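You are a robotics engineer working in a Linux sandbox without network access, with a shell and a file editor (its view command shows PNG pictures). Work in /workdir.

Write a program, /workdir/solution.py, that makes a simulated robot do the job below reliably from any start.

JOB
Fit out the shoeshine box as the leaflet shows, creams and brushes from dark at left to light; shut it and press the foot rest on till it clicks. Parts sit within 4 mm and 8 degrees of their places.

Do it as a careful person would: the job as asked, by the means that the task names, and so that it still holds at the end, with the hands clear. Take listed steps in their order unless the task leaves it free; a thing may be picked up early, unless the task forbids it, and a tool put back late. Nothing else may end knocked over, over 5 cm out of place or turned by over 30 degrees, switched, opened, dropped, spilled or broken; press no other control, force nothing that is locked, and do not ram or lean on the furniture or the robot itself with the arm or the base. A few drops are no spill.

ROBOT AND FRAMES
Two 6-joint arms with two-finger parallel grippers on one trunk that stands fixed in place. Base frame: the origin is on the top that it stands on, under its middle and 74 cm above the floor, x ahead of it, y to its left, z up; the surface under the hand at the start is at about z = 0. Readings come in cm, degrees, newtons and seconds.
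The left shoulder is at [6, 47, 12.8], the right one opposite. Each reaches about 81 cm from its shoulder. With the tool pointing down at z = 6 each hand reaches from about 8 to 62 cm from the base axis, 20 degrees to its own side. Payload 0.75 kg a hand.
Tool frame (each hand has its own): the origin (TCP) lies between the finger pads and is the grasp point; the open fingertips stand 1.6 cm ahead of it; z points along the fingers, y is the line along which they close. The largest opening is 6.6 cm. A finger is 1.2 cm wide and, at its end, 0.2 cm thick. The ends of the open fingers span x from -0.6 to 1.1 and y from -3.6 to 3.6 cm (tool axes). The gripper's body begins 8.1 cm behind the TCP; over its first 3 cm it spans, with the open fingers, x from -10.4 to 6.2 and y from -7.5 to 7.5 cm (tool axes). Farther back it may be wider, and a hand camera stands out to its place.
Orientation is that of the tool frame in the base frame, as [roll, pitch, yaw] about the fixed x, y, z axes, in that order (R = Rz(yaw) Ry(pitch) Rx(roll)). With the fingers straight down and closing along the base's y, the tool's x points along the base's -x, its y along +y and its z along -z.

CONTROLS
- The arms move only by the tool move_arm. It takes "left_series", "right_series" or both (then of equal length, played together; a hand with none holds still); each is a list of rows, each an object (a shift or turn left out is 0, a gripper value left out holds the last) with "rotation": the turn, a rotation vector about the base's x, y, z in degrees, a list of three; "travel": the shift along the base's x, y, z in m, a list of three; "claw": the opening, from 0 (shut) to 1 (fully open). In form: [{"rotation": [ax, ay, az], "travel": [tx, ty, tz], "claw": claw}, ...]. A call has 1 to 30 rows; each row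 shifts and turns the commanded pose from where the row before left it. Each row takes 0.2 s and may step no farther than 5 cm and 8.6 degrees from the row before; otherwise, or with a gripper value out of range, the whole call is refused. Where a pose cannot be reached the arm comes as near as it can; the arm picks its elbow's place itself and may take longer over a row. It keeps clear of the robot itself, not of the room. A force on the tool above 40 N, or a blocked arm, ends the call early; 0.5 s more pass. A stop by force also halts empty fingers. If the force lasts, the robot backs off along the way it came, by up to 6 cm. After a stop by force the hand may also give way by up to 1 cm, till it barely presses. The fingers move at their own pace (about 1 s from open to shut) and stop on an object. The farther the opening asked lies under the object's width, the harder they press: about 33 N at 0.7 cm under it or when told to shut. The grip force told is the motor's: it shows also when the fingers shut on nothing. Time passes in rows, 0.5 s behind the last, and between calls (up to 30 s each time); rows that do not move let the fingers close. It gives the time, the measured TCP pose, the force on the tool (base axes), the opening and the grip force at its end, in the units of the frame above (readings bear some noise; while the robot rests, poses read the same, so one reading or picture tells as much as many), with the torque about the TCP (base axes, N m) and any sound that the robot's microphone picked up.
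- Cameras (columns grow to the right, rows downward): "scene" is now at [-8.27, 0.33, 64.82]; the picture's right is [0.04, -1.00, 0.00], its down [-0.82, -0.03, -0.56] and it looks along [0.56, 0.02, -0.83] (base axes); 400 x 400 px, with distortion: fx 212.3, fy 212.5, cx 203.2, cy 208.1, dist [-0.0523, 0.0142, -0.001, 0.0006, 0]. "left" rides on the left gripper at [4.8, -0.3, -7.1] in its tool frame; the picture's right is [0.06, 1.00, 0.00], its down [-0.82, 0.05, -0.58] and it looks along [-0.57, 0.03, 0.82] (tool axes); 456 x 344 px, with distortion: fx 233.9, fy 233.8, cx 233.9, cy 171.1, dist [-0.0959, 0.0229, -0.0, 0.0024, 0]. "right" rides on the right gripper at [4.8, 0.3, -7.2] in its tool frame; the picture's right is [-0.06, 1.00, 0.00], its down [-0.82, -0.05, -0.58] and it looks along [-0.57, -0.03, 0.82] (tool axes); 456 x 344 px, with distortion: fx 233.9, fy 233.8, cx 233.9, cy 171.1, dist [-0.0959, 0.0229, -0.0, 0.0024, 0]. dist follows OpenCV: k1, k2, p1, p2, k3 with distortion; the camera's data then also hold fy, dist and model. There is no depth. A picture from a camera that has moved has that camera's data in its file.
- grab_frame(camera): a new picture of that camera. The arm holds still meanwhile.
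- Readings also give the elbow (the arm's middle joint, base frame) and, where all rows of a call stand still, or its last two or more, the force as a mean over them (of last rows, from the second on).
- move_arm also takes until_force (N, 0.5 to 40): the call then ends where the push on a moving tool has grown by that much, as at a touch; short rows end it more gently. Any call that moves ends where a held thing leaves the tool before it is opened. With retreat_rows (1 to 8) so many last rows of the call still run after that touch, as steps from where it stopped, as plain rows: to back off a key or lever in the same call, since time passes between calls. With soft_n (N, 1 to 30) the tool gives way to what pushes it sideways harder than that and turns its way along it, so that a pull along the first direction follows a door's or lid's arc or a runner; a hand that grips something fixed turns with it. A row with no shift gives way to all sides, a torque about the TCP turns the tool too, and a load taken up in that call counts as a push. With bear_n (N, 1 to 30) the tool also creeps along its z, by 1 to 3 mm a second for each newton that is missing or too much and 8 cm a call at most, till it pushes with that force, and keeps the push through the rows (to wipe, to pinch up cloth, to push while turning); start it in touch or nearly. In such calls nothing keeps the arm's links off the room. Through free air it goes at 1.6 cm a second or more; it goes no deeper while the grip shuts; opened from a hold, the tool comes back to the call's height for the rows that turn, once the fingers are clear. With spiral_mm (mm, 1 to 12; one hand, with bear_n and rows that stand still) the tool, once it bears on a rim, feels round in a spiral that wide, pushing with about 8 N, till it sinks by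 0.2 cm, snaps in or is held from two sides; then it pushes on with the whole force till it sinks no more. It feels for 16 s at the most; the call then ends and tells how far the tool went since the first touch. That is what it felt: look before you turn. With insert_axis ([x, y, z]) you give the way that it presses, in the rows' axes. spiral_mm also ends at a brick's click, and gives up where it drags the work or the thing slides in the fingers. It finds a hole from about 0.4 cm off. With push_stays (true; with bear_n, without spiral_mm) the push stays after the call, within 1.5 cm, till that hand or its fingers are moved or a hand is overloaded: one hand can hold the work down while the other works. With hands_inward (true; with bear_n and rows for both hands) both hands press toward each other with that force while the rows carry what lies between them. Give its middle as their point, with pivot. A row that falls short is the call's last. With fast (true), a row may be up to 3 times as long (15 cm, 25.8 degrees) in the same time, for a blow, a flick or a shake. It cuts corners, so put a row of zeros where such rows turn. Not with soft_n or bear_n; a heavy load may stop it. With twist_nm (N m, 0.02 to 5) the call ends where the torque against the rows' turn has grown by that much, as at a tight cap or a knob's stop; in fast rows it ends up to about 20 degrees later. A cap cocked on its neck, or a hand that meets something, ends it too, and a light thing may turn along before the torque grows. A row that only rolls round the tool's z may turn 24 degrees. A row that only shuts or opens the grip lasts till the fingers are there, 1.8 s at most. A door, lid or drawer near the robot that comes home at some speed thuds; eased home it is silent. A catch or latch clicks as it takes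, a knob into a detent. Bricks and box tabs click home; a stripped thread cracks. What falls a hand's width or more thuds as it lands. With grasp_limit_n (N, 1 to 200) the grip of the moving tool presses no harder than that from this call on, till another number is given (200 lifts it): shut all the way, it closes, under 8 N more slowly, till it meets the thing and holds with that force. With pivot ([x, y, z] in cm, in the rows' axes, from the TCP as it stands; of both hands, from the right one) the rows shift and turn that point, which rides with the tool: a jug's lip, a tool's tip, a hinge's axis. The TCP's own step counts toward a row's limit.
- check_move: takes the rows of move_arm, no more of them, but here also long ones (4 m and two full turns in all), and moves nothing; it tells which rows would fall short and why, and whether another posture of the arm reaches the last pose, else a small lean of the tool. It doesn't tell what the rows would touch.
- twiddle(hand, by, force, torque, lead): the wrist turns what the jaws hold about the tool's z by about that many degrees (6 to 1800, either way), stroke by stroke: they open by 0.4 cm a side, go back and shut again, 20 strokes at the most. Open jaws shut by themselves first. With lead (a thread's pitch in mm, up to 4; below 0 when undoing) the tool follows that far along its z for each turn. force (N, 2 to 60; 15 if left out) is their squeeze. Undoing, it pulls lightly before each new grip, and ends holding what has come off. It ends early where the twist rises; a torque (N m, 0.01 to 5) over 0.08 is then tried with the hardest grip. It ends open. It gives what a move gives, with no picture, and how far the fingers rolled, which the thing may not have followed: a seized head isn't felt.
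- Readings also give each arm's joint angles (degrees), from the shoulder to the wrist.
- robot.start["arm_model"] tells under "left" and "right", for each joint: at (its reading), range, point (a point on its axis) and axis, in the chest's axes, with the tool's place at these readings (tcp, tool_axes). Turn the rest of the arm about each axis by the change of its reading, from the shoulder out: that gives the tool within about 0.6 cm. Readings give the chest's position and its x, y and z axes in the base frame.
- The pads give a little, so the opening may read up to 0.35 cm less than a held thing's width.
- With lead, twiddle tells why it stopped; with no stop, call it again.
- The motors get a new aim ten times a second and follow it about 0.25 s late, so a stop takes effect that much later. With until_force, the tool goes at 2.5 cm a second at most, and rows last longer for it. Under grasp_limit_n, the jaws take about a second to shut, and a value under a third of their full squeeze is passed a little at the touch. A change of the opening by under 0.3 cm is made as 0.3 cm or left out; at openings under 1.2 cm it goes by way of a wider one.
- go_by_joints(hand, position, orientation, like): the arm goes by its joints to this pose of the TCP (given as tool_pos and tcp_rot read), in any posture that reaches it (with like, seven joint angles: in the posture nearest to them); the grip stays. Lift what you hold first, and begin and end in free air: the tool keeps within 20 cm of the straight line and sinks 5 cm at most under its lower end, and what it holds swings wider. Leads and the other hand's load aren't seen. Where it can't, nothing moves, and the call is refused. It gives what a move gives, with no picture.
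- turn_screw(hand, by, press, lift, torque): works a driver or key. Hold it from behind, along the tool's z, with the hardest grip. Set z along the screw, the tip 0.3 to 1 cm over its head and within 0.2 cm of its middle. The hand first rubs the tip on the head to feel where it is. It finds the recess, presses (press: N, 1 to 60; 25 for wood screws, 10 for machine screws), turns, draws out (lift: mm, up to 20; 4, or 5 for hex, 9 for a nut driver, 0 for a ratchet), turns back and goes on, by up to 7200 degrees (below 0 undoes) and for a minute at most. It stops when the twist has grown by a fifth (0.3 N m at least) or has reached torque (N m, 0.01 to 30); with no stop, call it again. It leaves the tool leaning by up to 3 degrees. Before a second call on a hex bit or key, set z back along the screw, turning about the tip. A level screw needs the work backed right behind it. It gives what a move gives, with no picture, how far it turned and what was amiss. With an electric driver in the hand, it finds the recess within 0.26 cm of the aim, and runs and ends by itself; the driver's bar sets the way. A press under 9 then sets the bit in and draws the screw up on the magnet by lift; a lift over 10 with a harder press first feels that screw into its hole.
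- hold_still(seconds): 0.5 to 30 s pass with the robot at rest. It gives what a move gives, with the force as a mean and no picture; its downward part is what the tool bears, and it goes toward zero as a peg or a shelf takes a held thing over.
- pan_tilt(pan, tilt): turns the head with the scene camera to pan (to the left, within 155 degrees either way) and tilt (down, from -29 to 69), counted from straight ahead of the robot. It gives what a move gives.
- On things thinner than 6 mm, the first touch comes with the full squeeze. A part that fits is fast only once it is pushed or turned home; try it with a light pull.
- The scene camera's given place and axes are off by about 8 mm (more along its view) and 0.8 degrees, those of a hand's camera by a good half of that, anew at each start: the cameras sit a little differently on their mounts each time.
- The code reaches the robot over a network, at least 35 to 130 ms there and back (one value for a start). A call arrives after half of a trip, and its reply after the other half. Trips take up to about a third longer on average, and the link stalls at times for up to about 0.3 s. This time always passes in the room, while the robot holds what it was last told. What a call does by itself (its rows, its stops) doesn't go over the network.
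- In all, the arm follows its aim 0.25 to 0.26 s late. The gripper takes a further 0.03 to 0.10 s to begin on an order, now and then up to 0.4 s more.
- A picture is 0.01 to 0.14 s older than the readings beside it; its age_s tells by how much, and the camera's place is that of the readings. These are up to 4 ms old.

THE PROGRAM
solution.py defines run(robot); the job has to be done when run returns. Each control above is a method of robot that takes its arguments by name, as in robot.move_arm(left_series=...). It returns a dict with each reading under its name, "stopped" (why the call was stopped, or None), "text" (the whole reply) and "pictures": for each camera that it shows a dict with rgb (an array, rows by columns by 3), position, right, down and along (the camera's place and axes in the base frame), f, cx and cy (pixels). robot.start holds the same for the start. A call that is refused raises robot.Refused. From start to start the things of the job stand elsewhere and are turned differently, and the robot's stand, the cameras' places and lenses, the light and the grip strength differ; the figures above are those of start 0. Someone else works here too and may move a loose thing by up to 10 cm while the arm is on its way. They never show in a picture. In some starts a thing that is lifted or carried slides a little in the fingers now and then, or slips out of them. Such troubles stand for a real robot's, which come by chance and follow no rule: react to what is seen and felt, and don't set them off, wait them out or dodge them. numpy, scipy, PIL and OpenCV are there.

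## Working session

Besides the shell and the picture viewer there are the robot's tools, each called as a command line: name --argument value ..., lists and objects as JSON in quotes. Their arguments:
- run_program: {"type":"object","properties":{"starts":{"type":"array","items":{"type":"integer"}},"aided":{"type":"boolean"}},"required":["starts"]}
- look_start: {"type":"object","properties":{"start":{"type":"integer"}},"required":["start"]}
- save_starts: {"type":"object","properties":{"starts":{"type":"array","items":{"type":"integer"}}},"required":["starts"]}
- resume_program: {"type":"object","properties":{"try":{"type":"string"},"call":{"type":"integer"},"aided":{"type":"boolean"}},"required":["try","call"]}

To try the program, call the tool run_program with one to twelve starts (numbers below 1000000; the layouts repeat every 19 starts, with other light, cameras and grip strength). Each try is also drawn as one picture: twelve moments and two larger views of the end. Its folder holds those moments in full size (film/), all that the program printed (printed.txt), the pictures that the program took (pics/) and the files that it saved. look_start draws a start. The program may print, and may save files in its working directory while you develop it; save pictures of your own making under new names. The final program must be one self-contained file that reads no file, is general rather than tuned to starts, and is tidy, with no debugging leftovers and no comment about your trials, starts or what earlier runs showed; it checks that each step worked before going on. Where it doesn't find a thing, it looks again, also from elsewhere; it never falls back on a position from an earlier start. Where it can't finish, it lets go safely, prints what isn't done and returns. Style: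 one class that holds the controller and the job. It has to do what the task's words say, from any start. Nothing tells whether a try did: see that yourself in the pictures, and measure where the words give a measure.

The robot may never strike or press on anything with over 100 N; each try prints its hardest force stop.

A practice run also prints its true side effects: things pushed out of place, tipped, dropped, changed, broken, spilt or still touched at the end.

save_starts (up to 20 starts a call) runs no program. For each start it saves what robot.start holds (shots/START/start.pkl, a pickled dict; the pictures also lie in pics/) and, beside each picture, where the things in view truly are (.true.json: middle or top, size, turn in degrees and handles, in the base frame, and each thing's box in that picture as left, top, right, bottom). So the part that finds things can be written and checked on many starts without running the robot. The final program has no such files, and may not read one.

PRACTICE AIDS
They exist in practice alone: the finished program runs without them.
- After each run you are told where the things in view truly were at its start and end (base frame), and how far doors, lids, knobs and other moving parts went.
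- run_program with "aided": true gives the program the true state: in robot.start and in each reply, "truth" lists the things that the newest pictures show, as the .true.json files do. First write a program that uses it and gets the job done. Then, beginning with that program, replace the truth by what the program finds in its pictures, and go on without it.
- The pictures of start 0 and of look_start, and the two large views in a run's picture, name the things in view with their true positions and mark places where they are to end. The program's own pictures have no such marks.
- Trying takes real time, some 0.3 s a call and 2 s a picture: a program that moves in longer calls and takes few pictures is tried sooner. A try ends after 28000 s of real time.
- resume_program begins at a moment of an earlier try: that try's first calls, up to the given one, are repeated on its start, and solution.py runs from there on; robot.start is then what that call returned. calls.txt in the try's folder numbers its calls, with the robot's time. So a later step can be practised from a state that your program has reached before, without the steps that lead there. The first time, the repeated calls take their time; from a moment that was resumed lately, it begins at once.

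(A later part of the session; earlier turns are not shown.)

```bash
cd /workdir && cat src/f_job.py
```

```text
# ------------------------------------------------------------- the controller

PLAY = 0.7 * np.array([0.25, 0.85, 0.7, 0.2, 0.3, 0.25])  # how far friction holds each joint back
ARM_DOUBT = (1, 1, 1, 3, 3, 3, 1)  # the offsets of the six joints, and the sag
DRIFT = 0.12 ** 2 * np.array([0.3, 0.5, 0.5, 1, 1, 1, 0.1])  # the variance that a long move adds to these
MOUNT_DOUBT = (0.28, 0.28, 0.4, 0.45, 0.45, 0.45)
HEAD_DOUBT = (0.6, 0.6, 0.9, 0.7, 0.7, 0.7)
PARKED = np.array([0, -5, 72, 0, 85, 0])
LAID_OUT = at(yaw=45)  # things are at first taken to stand upright, with a yaw between -45 and 135
GAZES = ((0, 56), (0, 66), (0, 44), (30, 56), (-30, 56))
PUSH = 1.1  # how far the hand is commanded beyond a touch while it feels a part in
SETBACKS = 8  # for one step, before the job is given up


def sag(arm, q):
    """How hard the hand's weight pulls on each joint."""
    heights = links(arm, q[..., None, :] + 0.01 * np.eye(7, 6, -1))[2][..., 2, 3]
    return (heights[..., :1] - heights[..., 1:]) / 0.01


def tool_reading(reply, name):
    rotation = Rotation.from_euler("xyz", reply[name + "_tcp_rot"], degrees=True)
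    return pose(rotation.as_matrix(), reply[name + "_tool_pos"])


def foot_corners(body):
    return body.half * np.array([(1, 1, 0), (-1, 1, 0), (1, -1, 0), (-1, -1, 0)])


def has_slid(thing, planned):
    return norm(twist(at(*-PINCH) @ thing.local @ inv(planned) @ at(*PINCH)) / (0.5, 0.5, 0.5, 4, 4, 4)) > 1


def in_hand(thing, slide, swing, rock=0.0):
    """The covariance of a held part's pose: it may slide and swing between the pads, and rock if it is round."""
    rock += 0.3 * swing * (thing.body.solids[0].form == "drum")
    return spread((slide, 0.06 * rock, slide, rock, swing, rock), inv(thing.local) @ at(*PINCH))


class ShoeshineJob:
    """Keeps track of the scene, moves the arms and works through the leaflet's steps.

    Whatever goes wrong raises a RuntimeError; the hands then draw back, the scene is
    looked over again, and the step goes on from where things are."""

    def __init__(self, robot):
        self.robot, start = robot, robot.start
        self.random = np.random.default_rng(0)
        self.covariance, self.nodes, self.things = np.zeros((0, 0)), [], []
        self.done, self.setbacks, self.clicked = set(), 0, False
        self.inspections = [range(LID_STEP), range(LID_STEP, len(STEPS))]
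        self.troubles = (RuntimeError, ValueError, LookupError, robot.Refused)
        self.moved, self.posts, self.last_seen, self.reached_for, self.surveyed = set(), [], None, None, False
        self.arms = [self.add_arm(name, start) for name in HANDS]
        self.arms[0].other, self.arms[1].other = self.arms[::-1]
        given = camera(start["pictures"]["scene"]).given
        self.head = self.add_node(None, given, spread(HEAD_DOUBT), name="scene", given=given)
        self.add_thing("table", SHAPES["table"], at(), np.zeros((6, 6)))

    # ------------------------------------------------------------ the filter

    def extend(self, covariance):
        size = len(self.covariance)
        self.covariance = block_diag(self.covariance, covariance)
        return slice(size, len(self.covariance))

    def add_node(self, parent, local, covariance, **fields):
        """A frame whose uncertain pose is given in its parent's frame."""
        node = SimpleNamespace(parent=parent, local=local, index=self.extend(covariance), **fields)
        self.nodes.append(node)
        return node

    def add_thing(self, kind, body, local, covariance):
        """A thing that was lost comes back as the same frame, so what sits on it comes along."""
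        lost = [node for node in self.nodes if getattr(node, "kind", None) == kind and node.lost]
        thing = lost[0] if lost else self.add_node(None, local, covariance, kind=kind)
        thing.body, thing.step, thing.lost, thing.sure = body, None, False, kind not in WANTED
        thing.misses, thing.votes, thing.quality = 0, 0.0, None
        self.things.append(thing)
        return thing

    def forget(self, thing):
        """A thing is not where it was thought to be, and has to be found again."""
        thing.parent, thing.local = None, self.place_of(thing)
        self.last_seen = apply(thing.local, thing.body.centre)[0]
        self.things = [other for other in self.things if other is not thing]
        self.done.discard(thing.step)
        thing.lost = True

    def thing(self, kind):
        for thing in self.things:
            if thing.kind == kind:
                return thing
        raise RuntimeError(f"the {kind} is not to be seen")

    def missing(self):
        return list(WANTED - Counter(thing.kind for thing in self.things))

    def in_doubt(self):
        """The kinds of things that are missing, unsure or moved; with a part in hand, only the large ones."""
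        kinds = {*self.missing(), *(thing.kind for thing in self.things if not thing.sure), *self.moved}
        return sorted(kinds & set(LARGE if any(arm.held for arm in self.arms) else WANTED))

    def add_arm(self, name, start):
        arm = arm_geometry(start["arm_model"][name], np.array(start["chest position"]))
        arm.name, arm.held, arm.width = name, None, start[name + "_gripper_width"]
        arm.index, arm.errors = self.extend(np.diag(np.square(ARM_DOUBT))), np.zeros(7)
        arm.reading = arm.command = solve(arm, tool_reading(start, name))
        arm.lead, arm.side, arm.adrift = np.zeros(6), np.zeros(6), True
        arm.lens = camera(start["pictures"][name])
        arm.mount = inv(tool_reading(start, name)) @ arm.lens.given
        arm.eye = self.add_node(arm, arm.mount, spread(MOUNT_DOUBT), name=name)
        self.refresh(arm)
        return arm

    def offsets(self, arm, q):
        return arm.errors[:6] + arm.errors[6] * sag(arm, q)

    def refresh(self, arm):
        """Where the arm truly is, and how that depends on its errors."""
        arm.angles = arm.reading + self.offsets(arm, arm.reading)
        arm.upper_pose, arm.fore_pose, arm.pose = links(arm, arm.angles)
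        moved = links(arm, arm.angles + 0.001 * np.eye(6))[2] @ inv(arm.pose)
        rates = np.array([twist(T) for T in moved]).T / 0.001
        arm.slopes = np.c_[rates, rates @ sag(arm, arm.reading)]

    def note(self, arm, tool):
        """Take in a new reading of the tool's pose; the offsets drift as the joints move."""
        reading = solve(arm, tool)
        self.loosen(arm, np.diag(DRIFT * min(norm(reading - arm.reading) / 60, 1)))
        arm.reading = reading
        self.refresh(arm)

    def is_arm(self, node):
        return any(node is arm for arm in self.arms)

    def place_of(self, node):
        if node is None:
            return at()
        return node.pose if self.is_arm(node) else self.place_of(node.parent) @ node.local

    def slopes(self, node):
        """How a frame moves, in the base frame, with the filter's errors."""
        if node is None:
            return np.zeros((6, len(self.covariance)))
        H = self.slopes(None if self.is_arm(node) else node.parent)
        H[:, node.index] = node.slopes if self.is_arm(node) else adjoint(self.place_of(node))
        return H

    def relative_slopes(self, node, other):
        return adjoint(inv(self.place_of(node))) @ (self.slopes(node) - self.slopes(other))

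    def reset(self, thing, parent, local, covariance):
        thing.parent, thing.local = parent, local
        self.covariance[thing.index] = self.covariance[:, thing.index] = 0
        self.covariance[thing.index, thing.index] = covariance

    def loosen(self, thing, covariance):
        self.covariance[thing.index, thing.index] += covariance

    def update(self, H, root, u, information):
        change, self.covariance = learnt(self.covariance, H, root, u, information)
        for node in self.nodes:
            node.local = node.local @ motion(change[node.index])
        for arm in self.arms:
            arm.errors = arm.errors + change[arm.index]
            self.refresh(arm)

    # ---------------------------------------------------------------- seeing

    def bodies(self, *without):
        return [(t.body, self.place_of(t)) for t in self.things if all(t is not w for w in without)]

    def arm_bodies(self, arm, grown=0.0):
        return [(fingers_shape(round(arm.width, 1), grown), arm.pose), (link_shape(PALM, 3 * grown), arm.pose),
                (link_shape(FOREARM, 6 * grown), arm.fore_pose),
                (link_shape(UPPER_ARM, 6 * grown), arm.upper_pose)]

    def robot_in_view(self, eye):
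        return [item for arm in self.arms
                for item in (self.arm_bodies(arm, 0.06)[:1] if arm.eye is eye else self.arm_bodies(arm, 0.25))]

    def scenery(self, eye, *without):
        """All that a camera may see, in its own frame."""
        return seen_from(self.place_of(eye), self.bodies(*without) + self.robot_in_view(eye))

    def stray(self, thing):
        """The covariance of what may have happened to a thing unnoticed."""
        if self.is_arm(thing.parent):
            return in_hand(thing, 0.6, 9)
        if thing.parent and HANDLING[thing.kind].gate:
            return spread((0.15, 0.15, 1.0, 4, 1.5, 1), at(*thing.body.centre))
        doubt = (0.4, 0.4, 1.0, 4, 4, 4) if thing.parent else (0.9, 0.9, 0.02, 0.1, 0.1, 3)
        return lying(thing.body, self.place_of(thing), doubt)

    def mishaps(self, thing):
        """Poses far from the expected one: a held part may have swung, a seated one may have stuck."""
        if self.is_arm(thing.parent):
            return at(*PINCH) @ pose(turn(1, np.outer((1, -1), (20, 40, 60, 80)).ravel())) @ at(*-PINCH) @ thing.local
        return shifted(thing.local, np.outer((2, 4), Z)) if thing.parent else []

    def fit_to(self, cam, eye, thing, others, extra=0):
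        """Fit a thing to a picture within its doubt; a fit far beyond that has no merit."""
        H, T = self.relative_slopes(thing, eye), inv(self.place_of(eye)) @ self.place_of(thing)
        blur = 0.012 + (0.003 if eye is self.head else 0.0012) * norm(apply(T, thing.body.centre)[0])
        noise = spread([blur] * 3 + [np.degrees(blur / norm(thing.body.half))] * 3, at(*thing.body.centre))
        fit = align(cam, thing.body, T, H @ self.covariance @ H.T + noise + extra, others)
        if fit:
            fit.slopes, fit.start, fit.leap = H, thing.local, fit.u @ fit.u
            fit.merit = fit.quality * (fit.leap < 25)
        return fit

    def wide_fit(self, cam, eye, thing, others, starts, bar):
        """The best fit from some poses with much doubt, if it beats a bar and the colours agree."""
        expected, fits = thing.local, []
        for start in starts:
            thing.local = start
            fits.append(self.fit_to(cam, eye, thing, others, self.stray(thing)))
        thing.local = expected
        fit = max((f for f in fits if f and f.amount > 10), key=lambda f: f.merit - 0.01 * f.leap, default=None)
        if not fit or fit.merit - 0.01 * fit.leap < bar:
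            return None
        old, new = (evidence(cam, thing.body, T, others).gain
                    for T in (inv(self.place_of(eye)) @ self.place_of(thing), fit.pose))
        return fit if new > old - 0.15 else None

    def may_wander(self, thing, eye):
        """Whether a thing is loose and this camera could tell where it went; only the head sees all the leaflet."""
        return thing.parent is None and thing.kind != "board" and (thing.kind != "leaflet" or eye is self.head)

    def measure(self, cam, eye, thing, keen=False):
        """Learn from a thing's fit, searching more widely if it is poor; its quality is None if little shows.

        Held and seated parts are searched for widely only in a keen look, one that is taken for their sake."""
        others = self.scenery(eye, thing)
        fit = self.fit_to(cam, eye, thing, others)
        merit = fit.merit if fit else 0.0
        poor = fit and fit.amount > 10 and merit < 0.42
        if keen and self.is_arm(thing.parent) or poor and (keen or self.may_wander(thing, eye)):
            starts = (thing.local, *(self.mishaps(thing) if keen and merit < 0.42 else ()))
            bar = max(0.44, merit + 0.1) if keen else max(0.55, merit + 0.2)
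            if wider := self.wide_fit(cam, eye, thing, others, starts, bar):
                fit, merit, thing.local = wider, wider.merit, wider.start
                self.loosen(thing, self.stray(thing))
        if merit > 0.33:
            self.update(fit.slopes, fit.root, fit.u, fit.information)
        thing.quality = merit * (merit > 0.33) if fit and fit.amount > 8 else None

    def look(self, eye, last=None, keen=False):
        """Take a picture and measure all things in it, the surest first and the one that matters last."""
        cam = camera(self.robot.grab_frame(camera=eye.name)["pictures"][eye.name])
        if eye is self.head:
            eye.local, eye.given = cam.given @ inv(eye.given) @ eye.local, cam.given
        else:
            self.note(eye.parent, cam.given @ inv(eye.parent.mount))
        balance(cam, self.scenery(eye))
        for thing in sorted(self.things[1:], key=lambda t: (t is last, t.kind != "box", -norm(t.body.half))):
            self.measure(cam, eye, thing, keen and thing is last)
        for thing in [thing for thing in self.things if thing.kind in WANTED and self.may_wander(thing, eye)]:
            if thing.quality == 0:
                self.question(cam, eye, thing)
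            elif thing.quality and not thing.sure and eye is not self.head:
                self.confirm(cam, eye, thing)
        return cam

    def question(self, cam, eye, thing):
        """A loose thing does not fit the picture: see whether it stands elsewhere or is gone."""
        view, T, others = self.place_of(eye), self.place_of(thing), self.scenery(eye, thing)
        here = evidence(cam, thing.body, inv(view) @ T, others)
        if here.pixels < 60 or here.share < 0.2:
            return

        def ground(points, margin):
            return np.where(norm(points[:, :2] - T[:2, 3]) < 14 + margin, 0, -np.inf)

        rests = shifted(T, -T[:3, 3] * (1, 1, 0))[None]
        fit = find(sight(cam, view, others), thing.body, rests, ground)
        if convincing(fit, thing.kind):
            if apart(thing.body, T, fit.rest) > 1.5:
                self.moved.add(thing.kind)
                thing.sure, thing.votes = False, 0.0
            self.adopt(eye, thing, fit)
        elif here.gain < -0.3:
            thing.sure = False

    def adopt(self, eye, thing, fit):
        """Put a thing where a search has found it; of ways round that look alike, it keeps its former one."""
        flip = flip_toward(thing.body, fit.rest, self.place_of(thing), self.whim(np.zeros(4)))
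        rest = fit.rest @ flip
        tilt = 0.08 if rest[2, 2] > 0.999 else 2
        self.reset(thing, None, rest, lying(thing.body, rest, (4, 4, tilt / 4, tilt, tilt, 15)))
        H, slack = self.relative_slopes(thing, eye), 0.1 + 0.015 * norm(thing.body.half)
        root = np.linalg.cholesky(H @ self.covariance @ H.T + spread([slack] * 3 + [1.5] * 3, at(*thing.body.centre)))
        error = twist(inv(rest) @ fit.place @ flip)
        self.update(H, root, np.linalg.solve(root, error), 1e3 * np.eye(6))

    def ground(self, kinds):
        """A function for the height of the topmost of these things under points."""
        floors = [(t.body.solids[0], self.place_of(t)) for t in self.things if t.kind in kinds]

        def heights(points, margin):
            levels = np.full(len(points), -np.inf)
            for floor, T in floors:
                over = (np.abs(apply(inv(T), points) - floor.centre)[:, :2] < floor.half[:2] + margin).all(1)
                levels[over] = np.maximum(levels[over], T[2, 3] + floor.centre[2] + floor.half[2])
            return levels
        return heights

    def sought(self, kind):
        """The body, the attitudes and the ground with which a missing thing is searched for."""
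        if kind in ("board", "leaflet") or kind == "box" and self.surveyed:
            return SHAPES[kind], at()[None], self.ground(["table"] + ["board"] * (kind == "box"))
        if self.surveyed:
            return SHAPES[kind], rests_of(kind), self.ground(("table", "board", "box", "lid"))
        body = shape(SHAPES[kind].solids + STANDS[kind].solids) if kind in STANDS else SHAPES[kind]
        return body, at()[None], self.ground(["board"])

    def spot(self, cam, eye, kinds):
        """Search a picture for missing things; the best explanations are taken first."""
        while kinds := [kind for kind in kinds if kind in self.missing()]:
            seen = sight(cam, self.place_of(eye), self.scenery(eye))
            wants = {kind: self.sought(kind) for kind in kinds}
            fits = {kind: find(seen, *wants[kind]) for kind in kinds}
            kinds = sorted((k for k in kinds if convincing(fits[k], k)), key=lambda k: -fits[k].score)
            for kind in kinds:
                body, fit = wants[kind][0], fits[kind]
                if kind == kinds[0] or evidence(cam, body, fit.pose, self.scenery(eye)).gain > 0.7 * fit.seen.gain:
                    self.adopt(eye, self.add_thing(kind, body, LAID_OUT, np.zeros((6, 6))), fit)

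    def spot_again(self, pictures, eye):
        """Search the latest pictures together for missing things; gives a place worth another look, if any."""
        while self.missing():
            sights = [sight(cam, view, seen_from(view, self.bodies() + robot)) for cam, view, robot in pictures]
            fits = [(fit, kind) for kind in self.missing()
                    if (fit := find_together(sights, *self.sought(kind))) and fit.promising]
            if not fits:
                break
            fit, kind = max(fits, key=lambda each: each[0].score)
            if not fit.sure or fit.views < 3:
                return apply(fit.place, SHAPES[kind].centre)[0]
            thing = self.add_thing(kind, SHAPES[kind], LAID_OUT, np.zeros((6, 6)))
            self.adopt(eye, thing, fit)
            thing.sure = True
        return None

    def confirm(self, cam, eye, thing):
        """Judge a thing by a further picture, also the other way round."""
        seen = SimpleNamespace(cam=cam, view=self.place_of(eye), others=self.scenery(eye, thing))
        T = self.place_of(thing)
        fit, two_ways = judge(seen, thing.body, T), apart(thing.body, T, turned_round(thing.body, T)) > 0.6
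        turned = two_ways and judge(seen, thing.body, turned_round(thing.body, T))
        if fit and turned:
            thing.votes += fit.score - turned.score
            if thing.votes < 0:
                thing.votes, fit = -thing.votes, turned
                self.adopt(eye, thing, fit)
        thing.sure = convincing(fit, thing.kind, 0.6) and (not two_ways or thing.votes > 0.1 * fit.score)

    def check_mount(self, arm, cam):
        """The open fingers show where the camera sits on the hand."""
        H = -adjoint(inv(arm.pose)) @ (self.slopes(arm.eye) - self.slopes(arm))
        fit = align(cam, fingers_shape(round(arm.width, 2), sections=2), inv(arm.eye.local),
                    H @ self.covariance @ H.T + spread([0.02] * 3 + [0.1] * 3), [])
        if fit and fit.quality > 0.3:
            self.update(H, fit.root, fit.u, fit.information)

    def go_and_see(self, target, last=None):
        """Bring a free hand's camera high over a point, not where it has just been, and take a picture."""
        obstacles = self.bodies() + [(OVER_BOARD, self.place_of(self.thing("board")))]
        best = (np.inf, None, None)
        for arm in (arm for arm in self.arms if not arm.held):
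            tools = viewpoints(arm.eye.local, target, (23, 28), (10, 25, 40)).reshape(-1, 4, 4)
            costs = (reach_cost(arm, [tools], WIDEST, obstacles, (1.5, 4)) + self.random.uniform(0, 0.6, len(tools))
                     + 0.003 * norm(solve(arm, tools) - PARKED)
                     + sum(np.exp(-(norm(tools[:, :3, 3] - post) / 12) ** 2) for post in self.posts[-3:]))
            best = min(best, (costs.min(), arm, tools[costs.argmin()]), key=lambda option: option[0])
        if best[1] is None:
            return self.look(self.head, last, keen=True), self.head
        _, arm, tool = best
        self.posts.append(tool[:3, 3])
        self.park(arm.other)
        self.set_opening(arm, WIDEST)
        self.travel(arm, solve(arm, tool))
        return self.look(arm.eye, last, keen=True), arm.eye

    def overview(self):
        """Find the large things with the head's camera, turning the head if need be."""
        for thing in [thing for thing in self.things if thing.kind == "leaflet" and not thing.sure]:
            self.forget(thing)
        for pan, tilt in 2 * GAZES:
            if not set(LARGE[:2]) & set(self.missing()):
                return
            self.robot.pan_tilt(pan=pan, tilt=tilt)
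            cam = self.look(self.head)
            for kind in LARGE:
                if kind == "board" or "board" not in self.missing():
                    self.spot(cam, self.head, [kind])
            for thing in self.things[:0:-1]:
                self.measure(cam, self.head, thing)
                thing.sure |= thing.kind in LARGE[:2]
        raise RuntimeError("the board or the leaflet is not to be seen")

    def search_points(self):
        """Where to look for missing things: near the last sight first, then all over the board."""
        board = self.place_of(self.thing("board"))[:3, 3]
        points = [board + (x, y, 2) for x, y in ((0, 27), (0, -24), (3, 0), (9, 22), (9, -8), (-8, 25), (-8, -5))]
        if self.last_seen is not None:
            near = self.last_seen * (1, 1, 0) + np.array([(0, 0, 2), (0, 10, 2), (0, -10, 2), (9, 0, 2), (-9, 0, 2)])
            points = [*near, *points, *(board + (x, y, 0) for x in (-20, 10) for y in (-42, -15, 15, 45))]
        return points

    def take_stock(self):
        """Look around until all things are found, and each is borne out by further pictures."""
        self.overview()
        points, pictures, hint, hints = self.search_points(), [], None, 0
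        for count in range(2 * len(points) + 12):
            self.overview()
            self.moved.clear()
            if not self.in_doubt():
                return
            unsure = [thing for thing in self.things if not thing.sure and thing.kind in self.in_doubt()]
            doubted = unsure[0] if unsure and (count >= 3 or self.surveyed or not self.missing()) else None
            if doubted:
                target = apply(self.place_of(doubted), doubted.body.centre)[0]
            elif hint is not None and hints < 4:
                target, hints = hint, hints + 1
            else:
                target, points, hints = points[0], points[1:] + points[:1], 0
            cam, eye = self.go_and_see(target, doubted)
            if doubted and not doubted.sure:
                doubted.misses += 1
                if doubted.misses > (2 if doubted.quality else 0):
                    self.forget(doubted)
                    points = self.search_points() if self.surveyed else points
            if self.surveyed:
                pictures = pictures[-3:] + [(cam, self.place_of(eye), self.robot_in_view(eye))]
                hint = self.spot_again(pictures, eye)
            else:
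                if eye.parent:
                    self.check_mount(eye.parent, cam)
                self.spot(cam, eye, list(WANTED))
        raise RuntimeError("not found: " + ", ".join(self.in_doubt()))

    def survey(self):
        """Find everything for the first time; from then on a stand is a thing of its own."""
        for arm in self.arms:
            self.check_mount(arm, arm.lens)
        self.take_stock()
        for thing in [thing for thing in self.things if thing.kind in STANDS]:
            thing.body = SHAPES[thing.kind]
            self.add_thing("stand", STANDS[thing.kind], thing.local, spread((0.15, 0.15, 0.02, 0.1, 0.1, 0.5)))
        self.surveyed = True

    def check_scene(self):
        if self.in_doubt():
            raise RuntimeError("not where it was: " + ", ".join(self.in_doubt()))
```

```bash
cd /workdir && cat src/h_skill.py
```

```text
    # -------------------------------------------------------------- planning

    def seat_of(self, step):
        _, support, place = STEPS[step]
        return self.place_of(self.thing(support)) @ place

    def rise_for(self, step):
        """How high over its seat a part is clear of the box."""
        kind, _, place = STEPS[step]
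        return 9.6 - place[2, 3] if place[2, 3] < 1 else HANDLING[kind].gate + 2.2

    def lift_for(self, thing, T):
        """How far a part is lifted straight up from a pose: out of its stand, or out of the box."""
        box = self.thing("box")
        inside = (np.abs(apply(inv(self.place_of(box)) @ T, thing.body.centre)[0]) < box.body.half)[:2].all()
        return max(3.2, 10.5 - apply(T, thing.body.corners)[:, 2].min()) if inside else 3.2

    def whim(self, shape_of):
        """Random extra costs, so that a step that went wrong is tried in another way."""
        return self.random.uniform(0, 0.4 * self.setbacks, np.shape(shape_of))

    def placing(self, arm, thing, step, grips, widths):
        return placing_cost(arm, thing.kind, self.seat_of(step), self.rise_for(step), grips, widths,
                            self.bodies(thing))

    def way_costs(self, thing, step, starts):
        """For each arm and grasp: the cost of starting with it and getting the part to its seat."""
        table, copies = grasps(thing.kind), len(HANDLING[thing.kind].turns)
        latest = [self.placing(arm, thing, step, table.poses, table.widths)[0] + table.costs for arm in self.arms]
        totals = starts + np.tile(latest, copies)
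        for passes in range(1, 4):
            if totals.min() < starts.min() + passes * HANDOVER_COST + 0.5:
                break
            latest = [relay_cost(thing.kind, costs) for costs in latest[::-1]]
            totals = np.minimum(totals, starts + np.tile(latest, copies))
        return totals + self.whim(totals)

    def plan_pick(self, thing, step, T):
        """The arm and the grasp with which a part gets from a pose to its seat most easily."""
        table, lift = all_grasps(thing.kind), self.lift_for(thing, T)
        costs, tools = zip(*(picking_cost(arm, T @ table.poses, table.widths, self.bodies(thing), lift)
                             for arm in self.arms))
        totals = self.way_costs(thing, step, np.array(costs))
        side, k = np.unravel_index(totals.argmin(), totals.shape)
        return SimpleNamespace(cost=totals.min(), thing=thing, arm=self.arms[side], grip=table.poses[k],
                               width=table.widths[k], tool=inv(T) @ tools[side][k], lift=lift)

    def plan_handover(self, thing, step):
        """Where the other hand takes over the held part, and with which grasp."""
        table, giver, grip = all_grasps(thing.kind), thing.parent, inv(thing.local)
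        sharing = sharing_cost(grip, giver.width, table.poses, table.widths)
        costs = self.way_costs(thing, step, np.array([sharing + (np.inf if arm is giver else 0)
                                                      for arm in self.arms])).min(0)
        places = apply(self.place_of(self.thing("box")), np.array(spots((-6, 1), (-8, 0, 8), (17, 22))))
        best = SimpleNamespace(cost=np.inf)
        for k in varied(table.poses, costs, 20):
            if costs[k] + 0.7 < best.cost:
                extra, part = meeting(thing.body, giver, grip, giver.other, table.poses[k], places, self.bodies(thing))
                if costs[k] + extra < best.cost:
                    best = SimpleNamespace(cost=costs[k] + extra, part=part, thing=thing, arm=giver.other,
                                           grip=table.poses[k], tool=table.poses[k], width=table.widths[k])
        return best

    # ---------------------------------------------------------------- skills

    def take_hold(self, plan):
        """Bring the fingers around a part, shut them, and make sure that they hold it."""
        arm, thing = plan.arm, plan.thing

        def aim(back):
            return backed(self.place_of(thing) @ plan.tool, back)

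        self.set_opening(arm, self.opening_for(aim(0), plan.width, self.obstacles(arm, thing)))
        self.travel(arm, solve(arm, aim(STANDOFF)))
        if not self.is_arm(thing.parent):
            self.look(self.head)
        for back in (STANDOFF / 2, 0):
            self.loosen(thing, lying(thing.body, self.place_of(thing), (0.1, 0.1, 0.03, 0.3, 0.3, 0.8)))
            self.look(arm.eye, thing)
            self.check_scene()
            self.glide(arm, aim(back))
        flat = np.ptp(apply(self.place_of(thing), thing.body.corners)[:, 2]) < 1 and thing.parent is None
        for allowed in (1.8, 1.0, 0.7):
            error = (apply(aim(0), PINCH) - apply(arm.pose, PINCH))[0]
            if norm(error) > allowed:
                self.glide(arm, backed(arm.pose, STANDOFF / 2))
                raise RuntimeError(f"the fingers do not get around the {thing.kind}")
            if norm(error) > 0.15:
                self.nudge(arm, 0.8 * error)
        if flat:
            self.nudge(arm, -0.6 * Z)
        held = inv(arm.pose) @ self.place_of(thing)
        self.set_opening(arm, 0)
        if not max(plan.width - 0.5, 0.12) < arm.width < plan.width + 0.4:
            self.set_opening(arm, min(plan.width + 1, WIDEST))
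            raise RuntimeError(f"the fingers missed the {thing.kind}")
        return held

    def attach(self, plan, held):
        """The pads have centred the part and turned it square to them."""
        arm, thing = plan.arm, plan.thing
        middle, closing = apply(held @ plan.grip, PINCH)[0], (held @ plan.grip)[:3, 1]
        square = motion(np.r_[0, 0, 0, np.degrees(np.cross(closing, Y))])
        thing.local = shifted(square @ shifted(held, -middle), middle * (1, 0, 1))
        self.reset(thing, arm, thing.local, in_hand(thing, 0.12, 2, 0.7))
        arm.held, arm.grip_width, self.clicked = thing, arm.width, False

    def pick_up(self, step):
        """Take the handiest of the loose parts that a step can use."""
        kind = STEPS[step][0]
        plans = [self.plan_pick(t, step, self.place_of(t)) for t in self.things if t.kind == kind and t.step is None]
        plan = min(plans, key=lambda each: each.cost)
        self.reached_for = plan.thing
        if np.isinf(plan.cost):
            raise RuntimeError(f"no way to get the {kind} to its place")
        self.park(plan.arm.other)
        self.attach(plan, self.take_hold(plan))
        self.reached_for = None
        self.lift(plan.arm, plan.lift)
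        self.look(plan.arm.eye, plan.thing)
        if plan.thing.quality == 0:
            self.lift(plan.arm, 5)
            self.watch(plan.thing, step, [self.place_of(plan.thing)])
        return plan.thing

    def carry(self, arm, target):
        """Bring the held part to a pose; it may slide in the fingers on the way."""
        self.travel(arm, solve(arm, target @ inv(arm.held.local)))
        self.loosen(arm.held, in_hand(arm.held, 0.2, 2.5, 0.15))

    def hand_over(self, thing, step):
        """Pass a part to the other hand, unless it is seen to have slid in the fingers."""
        giver, planned, plan = thing.parent, thing.local, self.plan_handover(thing, step)
        if np.isinf(plan.cost):
            self.set_down(giver, step)
            raise RuntimeError(f"no way to hand over the {thing.kind}")
        self.park(plan.arm)
        self.carry(giver, plan.part)
        self.look(giver.eye, thing)
        if self.setbacks or not thing.quality:
            self.watch(thing, step, [plan.part])
        if has_slid(thing, planned):
            return
        self.attach(plan, self.take_hold(plan))
        giver.held = None
        self.set_opening(giver, max(giver.width + 1.3, 1.5))
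        self.glide(giver, backed(giver.pose, STANDOFF))
        self.look(giver.eye, thing)
        self.park(giver)

    def set_down(self, arm, step=None):
        """Put the held part on a free patch of the board, from where it can be taken to its seat."""
        thing, count, board = arm.held, 4000, self.place_of(self.thing("board"))
        places = apply(board, self.random.uniform((-11, -37, 0.2), (11, 37, 1.5), (count, 3))) + BOARD_TOP * Z
        parts = pose(turn(2, self.random.uniform(0, 360, count))) @ self.random.choice(rests_of(thing.kind), count)
        parts = shifted(parts, places)
        tools, obstacles = parts @ inv(thing.local), self.bodies(thing)
        costs = (strain(clearance(obstacles[2:], parts, outline(thing.body, 40), 4), 0.7, 4)
                 + reach_cost(arm, [tools, shifted(tools, 6 * Z)], arm.width + 1, obstacles, (0.1, 0.8))
                 + 3 * places[:, 2] - parts[:, 2, 2])
        choices = varied(tools, costs, 6, 12)
        if not len(choices):
            raise RuntimeError(f"no room to set down the {thing.kind}")
        if step is not None:
            costs[choices] += [min(self.plan_pick(thing, step, T).cost, 20) for T in parts[choices]]
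        best = choices[costs[choices].argmin()]
        self.park(arm.other)
        self.carry(arm, shifted(parts[best], 6 * Z))
        self.glide(arm, tools[best])
        arm.held = None
        self.forget(thing)
        self.set_opening(arm, min(arm.width + 1.3, WIDEST))
        self.lift(arm, 6)

    def watch_posts(self, arm, thing, parts):
        """Poses for the free hand, the best first, from which its camera tells most about a held part."""
        hands = [(body, T @ inv(thing.local)) for T in parts
                 for body in (fingers_shape(round(arm.other.width + 1, 1)), link_shape(PALM))]
        obstacles = (self.obstacles(arm) + hands + [(thing.body, T) for T in parts]
                     + [(BESIDE_BOARD, self.place_of(self.thing("board")))])
        tools = viewpoints(arm.eye.local, apply(parts[0], thing.body.centre * 0.5)[0],
                           norm(thing.body.half) * 0.6 + np.array([13, 17, 22]), (25, 40, 55, 68))
        cost = reach_cost(arm, [tools.reshape(-1, 4, 4)], WIDEST, obstacles, (2.5, 4.5)).reshape(tools.shape[:2])
        cost += 0.002 * norm(solve(arm, tools) - arm.angles) + self.whim(cost)
        tools, cost = tools[np.arange(len(cost)), cost.argmin(1)], cost.min(1)
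        scene, choices = self.bodies(thing) + hands[:2], varied(tools, cost, 30, 5)
        slopes = np.vstack([adjoint(at(*-corner))[:3] for corner in foot_corners(thing.body)])
        known = np.linalg.inv(in_hand(thing, 0.3, 3, 1.5))
        totals = np.full(len(cost), np.inf)
        for k in choices:
            W = inv(tools[k] @ arm.eye.local)
            others = [(body, W @ T) for body, T in scene] + [(fingers_shape(WIDEST), inv(arm.eye.local))]
            edges = trace(arm.lens, thing.body, W @ parts[0], others)
            doubt = np.linalg.inv(known + (edges.jacobian.T * np.minimum(edges.length * 0.02, 0.2)) @ edges.jacobian)
            totals[k] = cost[k] + 15 * np.sqrt(np.trace(slopes @ doubt @ slopes.T) / 4)
        return tools[varied(tools, totals, 4, 12)]

    def watch(self, thing, step, parts):
        """Look at a held part from the side; the free hand stays where it can follow it to some poses."""
        arm = thing.parent
        self.set_opening(arm.other, WIDEST)
        for tool in self.watch_posts(arm.other, thing, parts):
            if self.route_to(arm.other, solve(arm.other, tool)) is not None:
                self.travel(arm.other, solve(arm.other, tool))
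                self.look_with_both(arm, thing)
                if thing.quality:
                    return
        self.set_down(arm, step)
        raise RuntimeError(f"the {thing.kind} is not to be made out in the fingers")

    def look_with_both(self, arm, thing):
        """Look from the side and from the hand that has the part; the view from the side counts."""
        self.look(arm.other.eye, thing, keen=True)
        quality = thing.quality
        self.look(arm.eye, thing)
        thing.quality = thing.quality if quality is None else quality

    def jostle(self, thing):
        """A held part has touched its seat: it may have turned in the fingers, bent the arm and shoved the box."""
        self.loosen(thing, in_hand(thing, 0.05, 2))
        self.loosen(thing.parent, np.diag(0.3 * DRIFT))
        self.loosen(self.thing("box"), spread((0.15, 0.15, 0, 0, 0, 0.6)))

    def heights(self, thing, step):
        """How high over its seat the corners of a part's foot are."""
        return apply(inv(self.seat_of(step)) @ self.place_of(thing), foot_corners(thing.body))[:, 2]

    def aim(self, thing, step, release, height):
        """The tool pose that holds a part at a height over its seat."""
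        return self.seat_of(step) @ shifted(release, (height - release[2, 3]) * Z) @ inv(thing.local)

    def release_for(self, thing, step):
        """The pose, on its seat, in which the hand can let go of a part as it holds it, or None."""
        arm = thing.parent
        cost, release = self.placing(arm, thing, step, inv(thing.local)[None], np.array([arm.width + 0.1]))
        return release[0] if np.isfinite(cost[0]) else None

    def deliver(self, thing, step):
        """Get a held part onto its seat, by way of the other hand if need be."""
        put_in = self.work_in if HANDLING[thing.kind].gate else self.lower
        for _ in range(7):
            release = self.release_for(thing, step)
            if release is None:
                self.hand_over(thing, step)
            elif self.line_up(thing, step, release) and put_in(thing, step, release):
                return self.let_go(thing, step, release)
        self.set_down(thing.parent, step)
        raise RuntimeError(f"no good hold on the {thing.kind}")

    def still_fits(self, thing, step, release, planned):
        """Whether the hand can go on with a part that may have slid in the fingers."""
        if not has_slid(thing, planned):
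            return True
        arm = thing.parent
        stations = [self.aim(thing, step, release, height)[None] for height in (release[2, 3], self.rise_for(step))]
        return np.isfinite(reach_cost(arm, stations, arm.width + 0.3, self.bodies(thing), (-0.05, 0.6))[0])

    def line_up(self, thing, step, release):
        """Bring a part over its seat under both cameras; False if it has slid too far in the fingers."""
        arm, rules, rise, drop = thing.parent, HANDLING[thing.kind], self.rise_for(step), release[2, 3]
        inward = np.sign(inv(STEPS[step][2])[1, 3]) * Y
        entry = min((shifted(release @ at(yaw=askew), shift * inward) for shift, askew in rules.entries),
                    key=lambda T: posture_cost(solve(arm, self.aim(thing, step, T, rise))))
        planned = thing.local
        self.park(arm.other)
        self.carry(arm, self.aim(thing, step, entry, rise) @ thing.local)
        self.watch(thing, step, [self.seat_of(step) @ shifted(release, (height - drop) * Z)
                                 for height in (max(rules.gate, drop) + 1, drop, rise)])
        self.check_scene()
        if not self.still_fits(thing, step, release, planned):
            return False
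        if norm(twist(inv(self.place_of(thing)) @ self.seat_of(step) @ entry) / (0.4, 0.4, np.inf, 2, 2, 5)) > 1:
            self.glide(arm, self.aim(thing, step, entry, rise - 0.5))
        if np.any(rules.entries):
            self.glide(arm, self.aim(thing, step, entry, rules.gate + 1.4))
        return True

    def lower(self, thing, step, release):
        """Lower a part that has room around its seat; False if it has slid too far in the fingers."""
        arm, drop, planned = thing.parent, release[2, 3], thing.local
        for height in (4, 1.3):
            self.glide(arm, self.aim(thing, step, release, drop + height))
            self.look_with_both(arm, thing)
            if not self.still_fits(thing, step, release, planned):
                return self.withdraw(thing, step)
        self.settle(arm, self.aim(thing, step, release, drop + 0.1))
        return True

    def withdraw(self, thing, step):
        """Lift a held part clear of its seat again."""
        self.lift(thing.parent, max(self.rise_for(step) - self.heights(thing, step).min(), 1))
        self.loosen(thing, self.stray(thing))
        self.look_with_both(thing.parent, thing)
        return False

    def work_in(self, thing, step, release):
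        """Get a part into its groove or hole, or False if it slides; further tries aim a little to the side."""
        planned = thing.local
        for attempt in range(4):
            aside = turn(2, self.random.uniform(0, 360)) @ X * 0.06 * attempt
            if self.feel_in(thing, step, shifted(release, aside)):
                return True
            if self.tilt(thing, step, release) > 8 or not self.still_fits(thing, step, release, planned):
                return self.withdraw(thing, step)
        self.withdraw(thing, step)
        raise RuntimeError(f"the {thing.kind} does not go in")

    def tilt(self, thing, step, release):
        return angle_between(self.place_of(thing)[:3, 2], (self.seat_of(step) @ release)[:3, 2])

    def feel_in(self, thing, step, release):
        """Wiggle a part down under a light push; tells whether it went in."""
        arm, gate, drop = thing.parent, HANDLING[thing.kind].gate, release[2, 3]
        self.glide(arm, self.aim(thing, step, release, gate + 1.5))
        self.look_with_both(arm, thing)
        if self.tilt(thing, step, release) > 8:
            return False
        self.glide(arm, self.aim(thing, step, release, gate + 1.0))
        self.nudge(arm, (self.aim(thing, step, release, gate + 0.6) - arm.pose)[:3, 3] * 0.7)
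        push, stalls, inside, heights = 0.0, 0, False, self.heights(thing, step)
        while stalls < (2 if inside else 5) and not (inside and heights.mean() < drop + 0.35):
            depth = min(PUSH, max(heights.mean() - drop, 0) + (0.2 if inside else 0.8))
            twirl = min(stalls, 2) * (-1) ** stalls * np.degrees(0.06 / max(*thing.body.half[:2], 2))
            self.wiggle(arm, self.aim(thing, step, release, heights.mean() - depth + push), twirl)
            progress = heights.mean() - self.heights(thing, step).mean()
            push, stalls = max(depth - progress, 0), stalls + (progress < 0.3)
            if not inside and (self.heights(thing, step).max() < gate + 0.35 or progress < 0.3):
                self.jostle(thing)
                self.look_with_both(arm, thing)
                if self.tilt(thing, step, release) > 8 or not thing.quality and stalls > 2:
                    return False
            heights = self.heights(thing, step)
            wedged = stalls > 1 and heights.max() < gate - 0.35 and heights.min() < gate - 1.2
            inside |= bool(thing.quality) and (heights.max() < max(gate - 0.65, 0.25) or wedged)
        if push > heights.mean() - drop + 0.3:
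            self.nudge(arm, (push - heights.mean() + drop) * Z)
        self.jostle(thing)
        return inside

    def unsettle(self, thing):
        """A part that has been let go may have shifted; only one in a groove or hole may stick."""
        sticks = bool(HANDLING[thing.kind].gate)
        self.loosen(thing, spread((0.15, 0.15, 0.4, 1.5, 1.5, 1.5) if sticks else (0.2, 0.2, 0.03, 0.3, 0.3, 2)))

    def let_go(self, thing, step, release):
        """Open the fingers and lift them clear; the part is expected to sink onto its seat."""
        arm, (_, support, place) = thing.parent, STEPS[step]
        clear = self.aim(thing, step, release, self.rise_for(step))
        local = inv(self.seat_of(step)) @ self.place_of(thing)
        slack = at(*local[:2, 3], 0, np.degrees(np.arctan2(local[1, 0], local[0, 0])))
        seated = place if HANDLING[thing.kind].gate else place @ slack
        opening = self.opening_for(arm.pose, arm.width + 0.1, self.bodies(thing))
        arm.held, thing.step = None, step
        self.reset(thing, self.thing(support), seated, np.zeros((6, 6)))
        self.unsettle(thing)
        self.set_opening(arm, opening)
        self.lift(arm, (clear - arm.pose)[2, 3])
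        self.look_with_both(arm, thing)

    def point_at(self, thing, spot, depth):
        """Bring shut fingertips just over a spot of a thing; gives the arm, which has room to push this deep."""
        leans = turn(2, np.arange(0, 360, 20))[:, None] @ turn(1, 180 - np.arange(0, 50, 7))
        leans = (leans.reshape(-1, 1, 3, 3) @ turn(2, np.arange(0, 360, 30))).reshape(-1, 3, 3)
        tools = pose(leans, apply(self.place_of(thing), spot)[0]) @ at(*-TIP)
        costs = np.array([reach_cost(arm, [shifted(tools, h * Z) for h in (0.8, 4)], 1, self.bodies(thing), (0.1, 1))
                          + posture_cost(solve(arm, shifted(tools, -depth * Z))) for arm in self.arms])
        costs += 0.05 * angle_between(leans[:, :, 2], -Z) + self.whim(costs)
        if np.isinf(costs.min()):
            raise RuntimeError(f"no way to press on the {thing.kind}")
        side, k = np.unravel_index(costs.argmin(), costs.shape)
        arm, tool = self.arms[side], inv(self.place_of(thing)) @ tools[k]
        self.draw_back(arm)
        self.park(arm.other)
        self.set_opening(arm, 2)
        self.travel(arm, solve(arm, shifted(self.place_of(thing) @ tool, 4 * Z)))
        self.look(arm.eye, thing)
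        self.set_opening(arm, 0)
        for height in (1.5, 0.5):
            self.glide(arm, shifted(self.place_of(thing) @ tool, height * Z))
        return arm

    def press(self, thing, spot, depth):
        """Push straight down on a spot of a thing, till it clicks or by some depth."""
        arm, pushed = self.point_at(thing, spot, depth), -0.5
        while pushed < depth and not self.clicked:
            self.nudge(arm, -0.5 * Z)
            pushed += 0.5
        self.nudge(arm, (pushed + 4) * Z)
        self.loosen(thing, spread((0.05, 0.05, 0.4, 1.5, 1.5, 0.5)))
        self.loosen(self.thing("box"), spread((0.15, 0.15, 0, 0, 0, 0.6)))

    # --------------------------------------------------------------- the job

    def offset(self, thing, step):
        """The shift of a part's middle from its place on a seat, and its turn."""
        turns = HANDLING[thing.kind].turns
        T = inv(self.seat_of(step)) @ self.place_of(thing) @ turns
        T = T[np.argmax(T[:, 0, 0])]
        T = T @ flip_toward(thing.body, T, at())
        return apply(T, thing.body.centre)[0] - thing.body.centre, twist(T)[3:] * (1, 1, len(turns) == 1)

    def misplacement(self, thing):
        """How far a part is off its seat, as a share of what is allowed."""
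        shift, turned = self.offset(thing, thing.step)
        return max(norm(shift * (1, 1, 0.8)) / (0.45 if HANDLING[thing.kind].gate else 0.3), norm(turned) / 7)

    def part_at(self, step):
        """The part that has been put on a step's seat or has fallen onto it, if any."""
        kind, support, _ = STEPS[step]
        for thing in [thing for thing in self.things if thing.kind == kind and thing.parent is None]:
            shift, turned = self.offset(thing, step)
            if norm(shift[:2]) < 0.8 and shift[2] < max(HANDLING[kind].gate - 0.3, 0.3) and norm(turned) < 12:
                base, thing.step = self.thing(support), step
                self.reset(thing, base, inv(self.place_of(base)) @ thing.local, 0.1 * self.stray(thing))
        return next((thing for thing in self.things if thing.step == step), None)

    def sits_well(self, thing):
        """Whether a part is seen on its seat; if not at once, it is looked at from elsewhere."""
        sights = 0
        for attempt in range(3):
            sights += bool(thing.quality)
            if thing.quality and self.misplacement(thing) < 1:
                return True
            if attempt < 2:
                self.unsettle(thing)
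                self.go_and_see(self.seat_of(thing.step)[:3, 3] + thing.body.centre, thing)
        if not sights:
            self.forget(thing)
            raise RuntimeError(f"the {thing.kind} is not on its seat")
        return self.misplacement(thing) < 1

    def see_home(self, thing):
        """Check a part that has been let go; press it down if it sticks, or if it has to click."""
        well = self.sits_well(thing)
        heights = self.heights(thing, thing.step)
        if thing.kind == "foot rest" and heights.max() < 0.9:
            if not self.clicked:
                self.press(thing, np.array([0, 0, 2.1]), 5.5)
            if not self.clicked:
                raise RuntimeError("the foot rest has not clicked")
            well = True
        elif not well and heights.mean() > 0.3 and heights.max() < HANDLING[thing.kind].gate - 0.1:
            end = foot_corners(thing.body)[heights.argmax()] * (0, 0.5 * ("divider" in thing.kind), 0)
            self.press(thing, end + 2 * thing.body.centre * Z, heights.max() + 1.5)
            thing.quality = None
            well = self.sits_well(thing)
        off = self.misplacement(thing)
        if well or self.setbacks >= 2 * off:
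            return
        if off > 3 or np.isfinite(self.plan_pick(thing, thing.step, self.place_of(thing)).cost):
            thing.step = None
            raise RuntimeError(f"the {thing.kind} does not sit right")

    def inspect(self, steps):
        """Look the parts of some steps over once more; a step whose part has shifted is taken up again."""
        parts, box = [thing for thing in self.things if thing.step in steps], self.place_of(self.thing("box"))
        for thing in parts:
            self.unsettle(thing)
        for side in (-7, 7):
            self.go_and_see(apply(box, np.array([0, side, 4]))[0])
        self.done -= {thing.step for thing in parts if self.misplacement(thing) > 1.2}

    def do_step(self, step):
        thing = self.part_at(step)
        if thing is None:
            held = [arm.held for arm in self.arms if arm.held]
            thing = held[0] if held else self.pick_up(step)
            self.deliver(thing, step)
        self.see_home(thing)
        self.done.add(step)
        if self.inspections and self.done >= set(self.inspections[0]):
            self.inspect(self.inspections.pop(0))

    def recover(self):
        """Get the hands clear and find out where things are."""
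        if len(self.things) == 1:
            self.raise_arms()
        for arm in sorted(self.arms, key=lambda each: each.held is not None):
            self.draw_back(arm)
        for arm in sorted(self.arms, key=lambda each: each.held is not None):
            self.park(arm)
        if not self.surveyed:
            return self.survey()
        for thing in self.things[1:]:
            if thing.step is None:
                self.loosen(thing, 0.1 * self.stray(thing))
        if self.reached_for:
            self.forget(self.reached_for)
            self.reached_for = None
        self.look(self.head)
        self.take_stock()

    def work(self):
        in_order = False
        while len(self.done) < len(STEPS):
            try:
                if not in_order or self.in_doubt():
                    self.recover()
                in_order = False
                self.do_step(min(set(range(len(STEPS))) - self.done))
                in_order, self.setbacks = True, 0
            except self.troubles as trouble:
                print("Setback:", trouble)
                in_order, self.setbacks = False, self.setbacks + 1
                if self.setbacks > SETBACKS:
                    return

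    def withdraw_hands(self):
        """Set down whatever is still held, and bring both hands clear."""
        for _ in range(3):
            try:
                for arm in self.arms:
                    self.draw_back(arm)
                for arm in self.arms:
                    if arm.held:
                        self.set_down(arm)
                        self.draw_back(arm)
                for arm in self.arms:
                    self.park(arm)
                return
            except self.troubles as trouble:
                print("Setback:", trouble)

    def report(self):
        offsets = {thing.step: self.offset(thing, thing.step) for thing in self.things
                   if thing.step in self.done and not thing.parent.lost and self.misplacement(thing) < 1.3}
        for step, (kind, _, _) in enumerate(STEPS):
            if step not in offsets:
                print(f"Not done: the {kind} is not in its place.")
        if len(offsets) == len(STEPS):
            shifts, turns = np.array([offsets[step] for step in range(len(STEPS))]).swapaxes(0, 1)
            measures = {"mm aside": 10 * norm(shifts[:, :2]), "mm high": 10 * shifts[:, 2], "degrees": norm(turns)}
            print("Done. The worst offsets seen: " + ", ".join(
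                f"{values.max():.1f} {name} ({STEPS[values.argmax()][0]})" for name, values in measures.items()))

    def run(self):
        self.work()
        self.withdraw_hands()
        self.report()


def run(robot):
    ShoeshineJob(robot).run()
```

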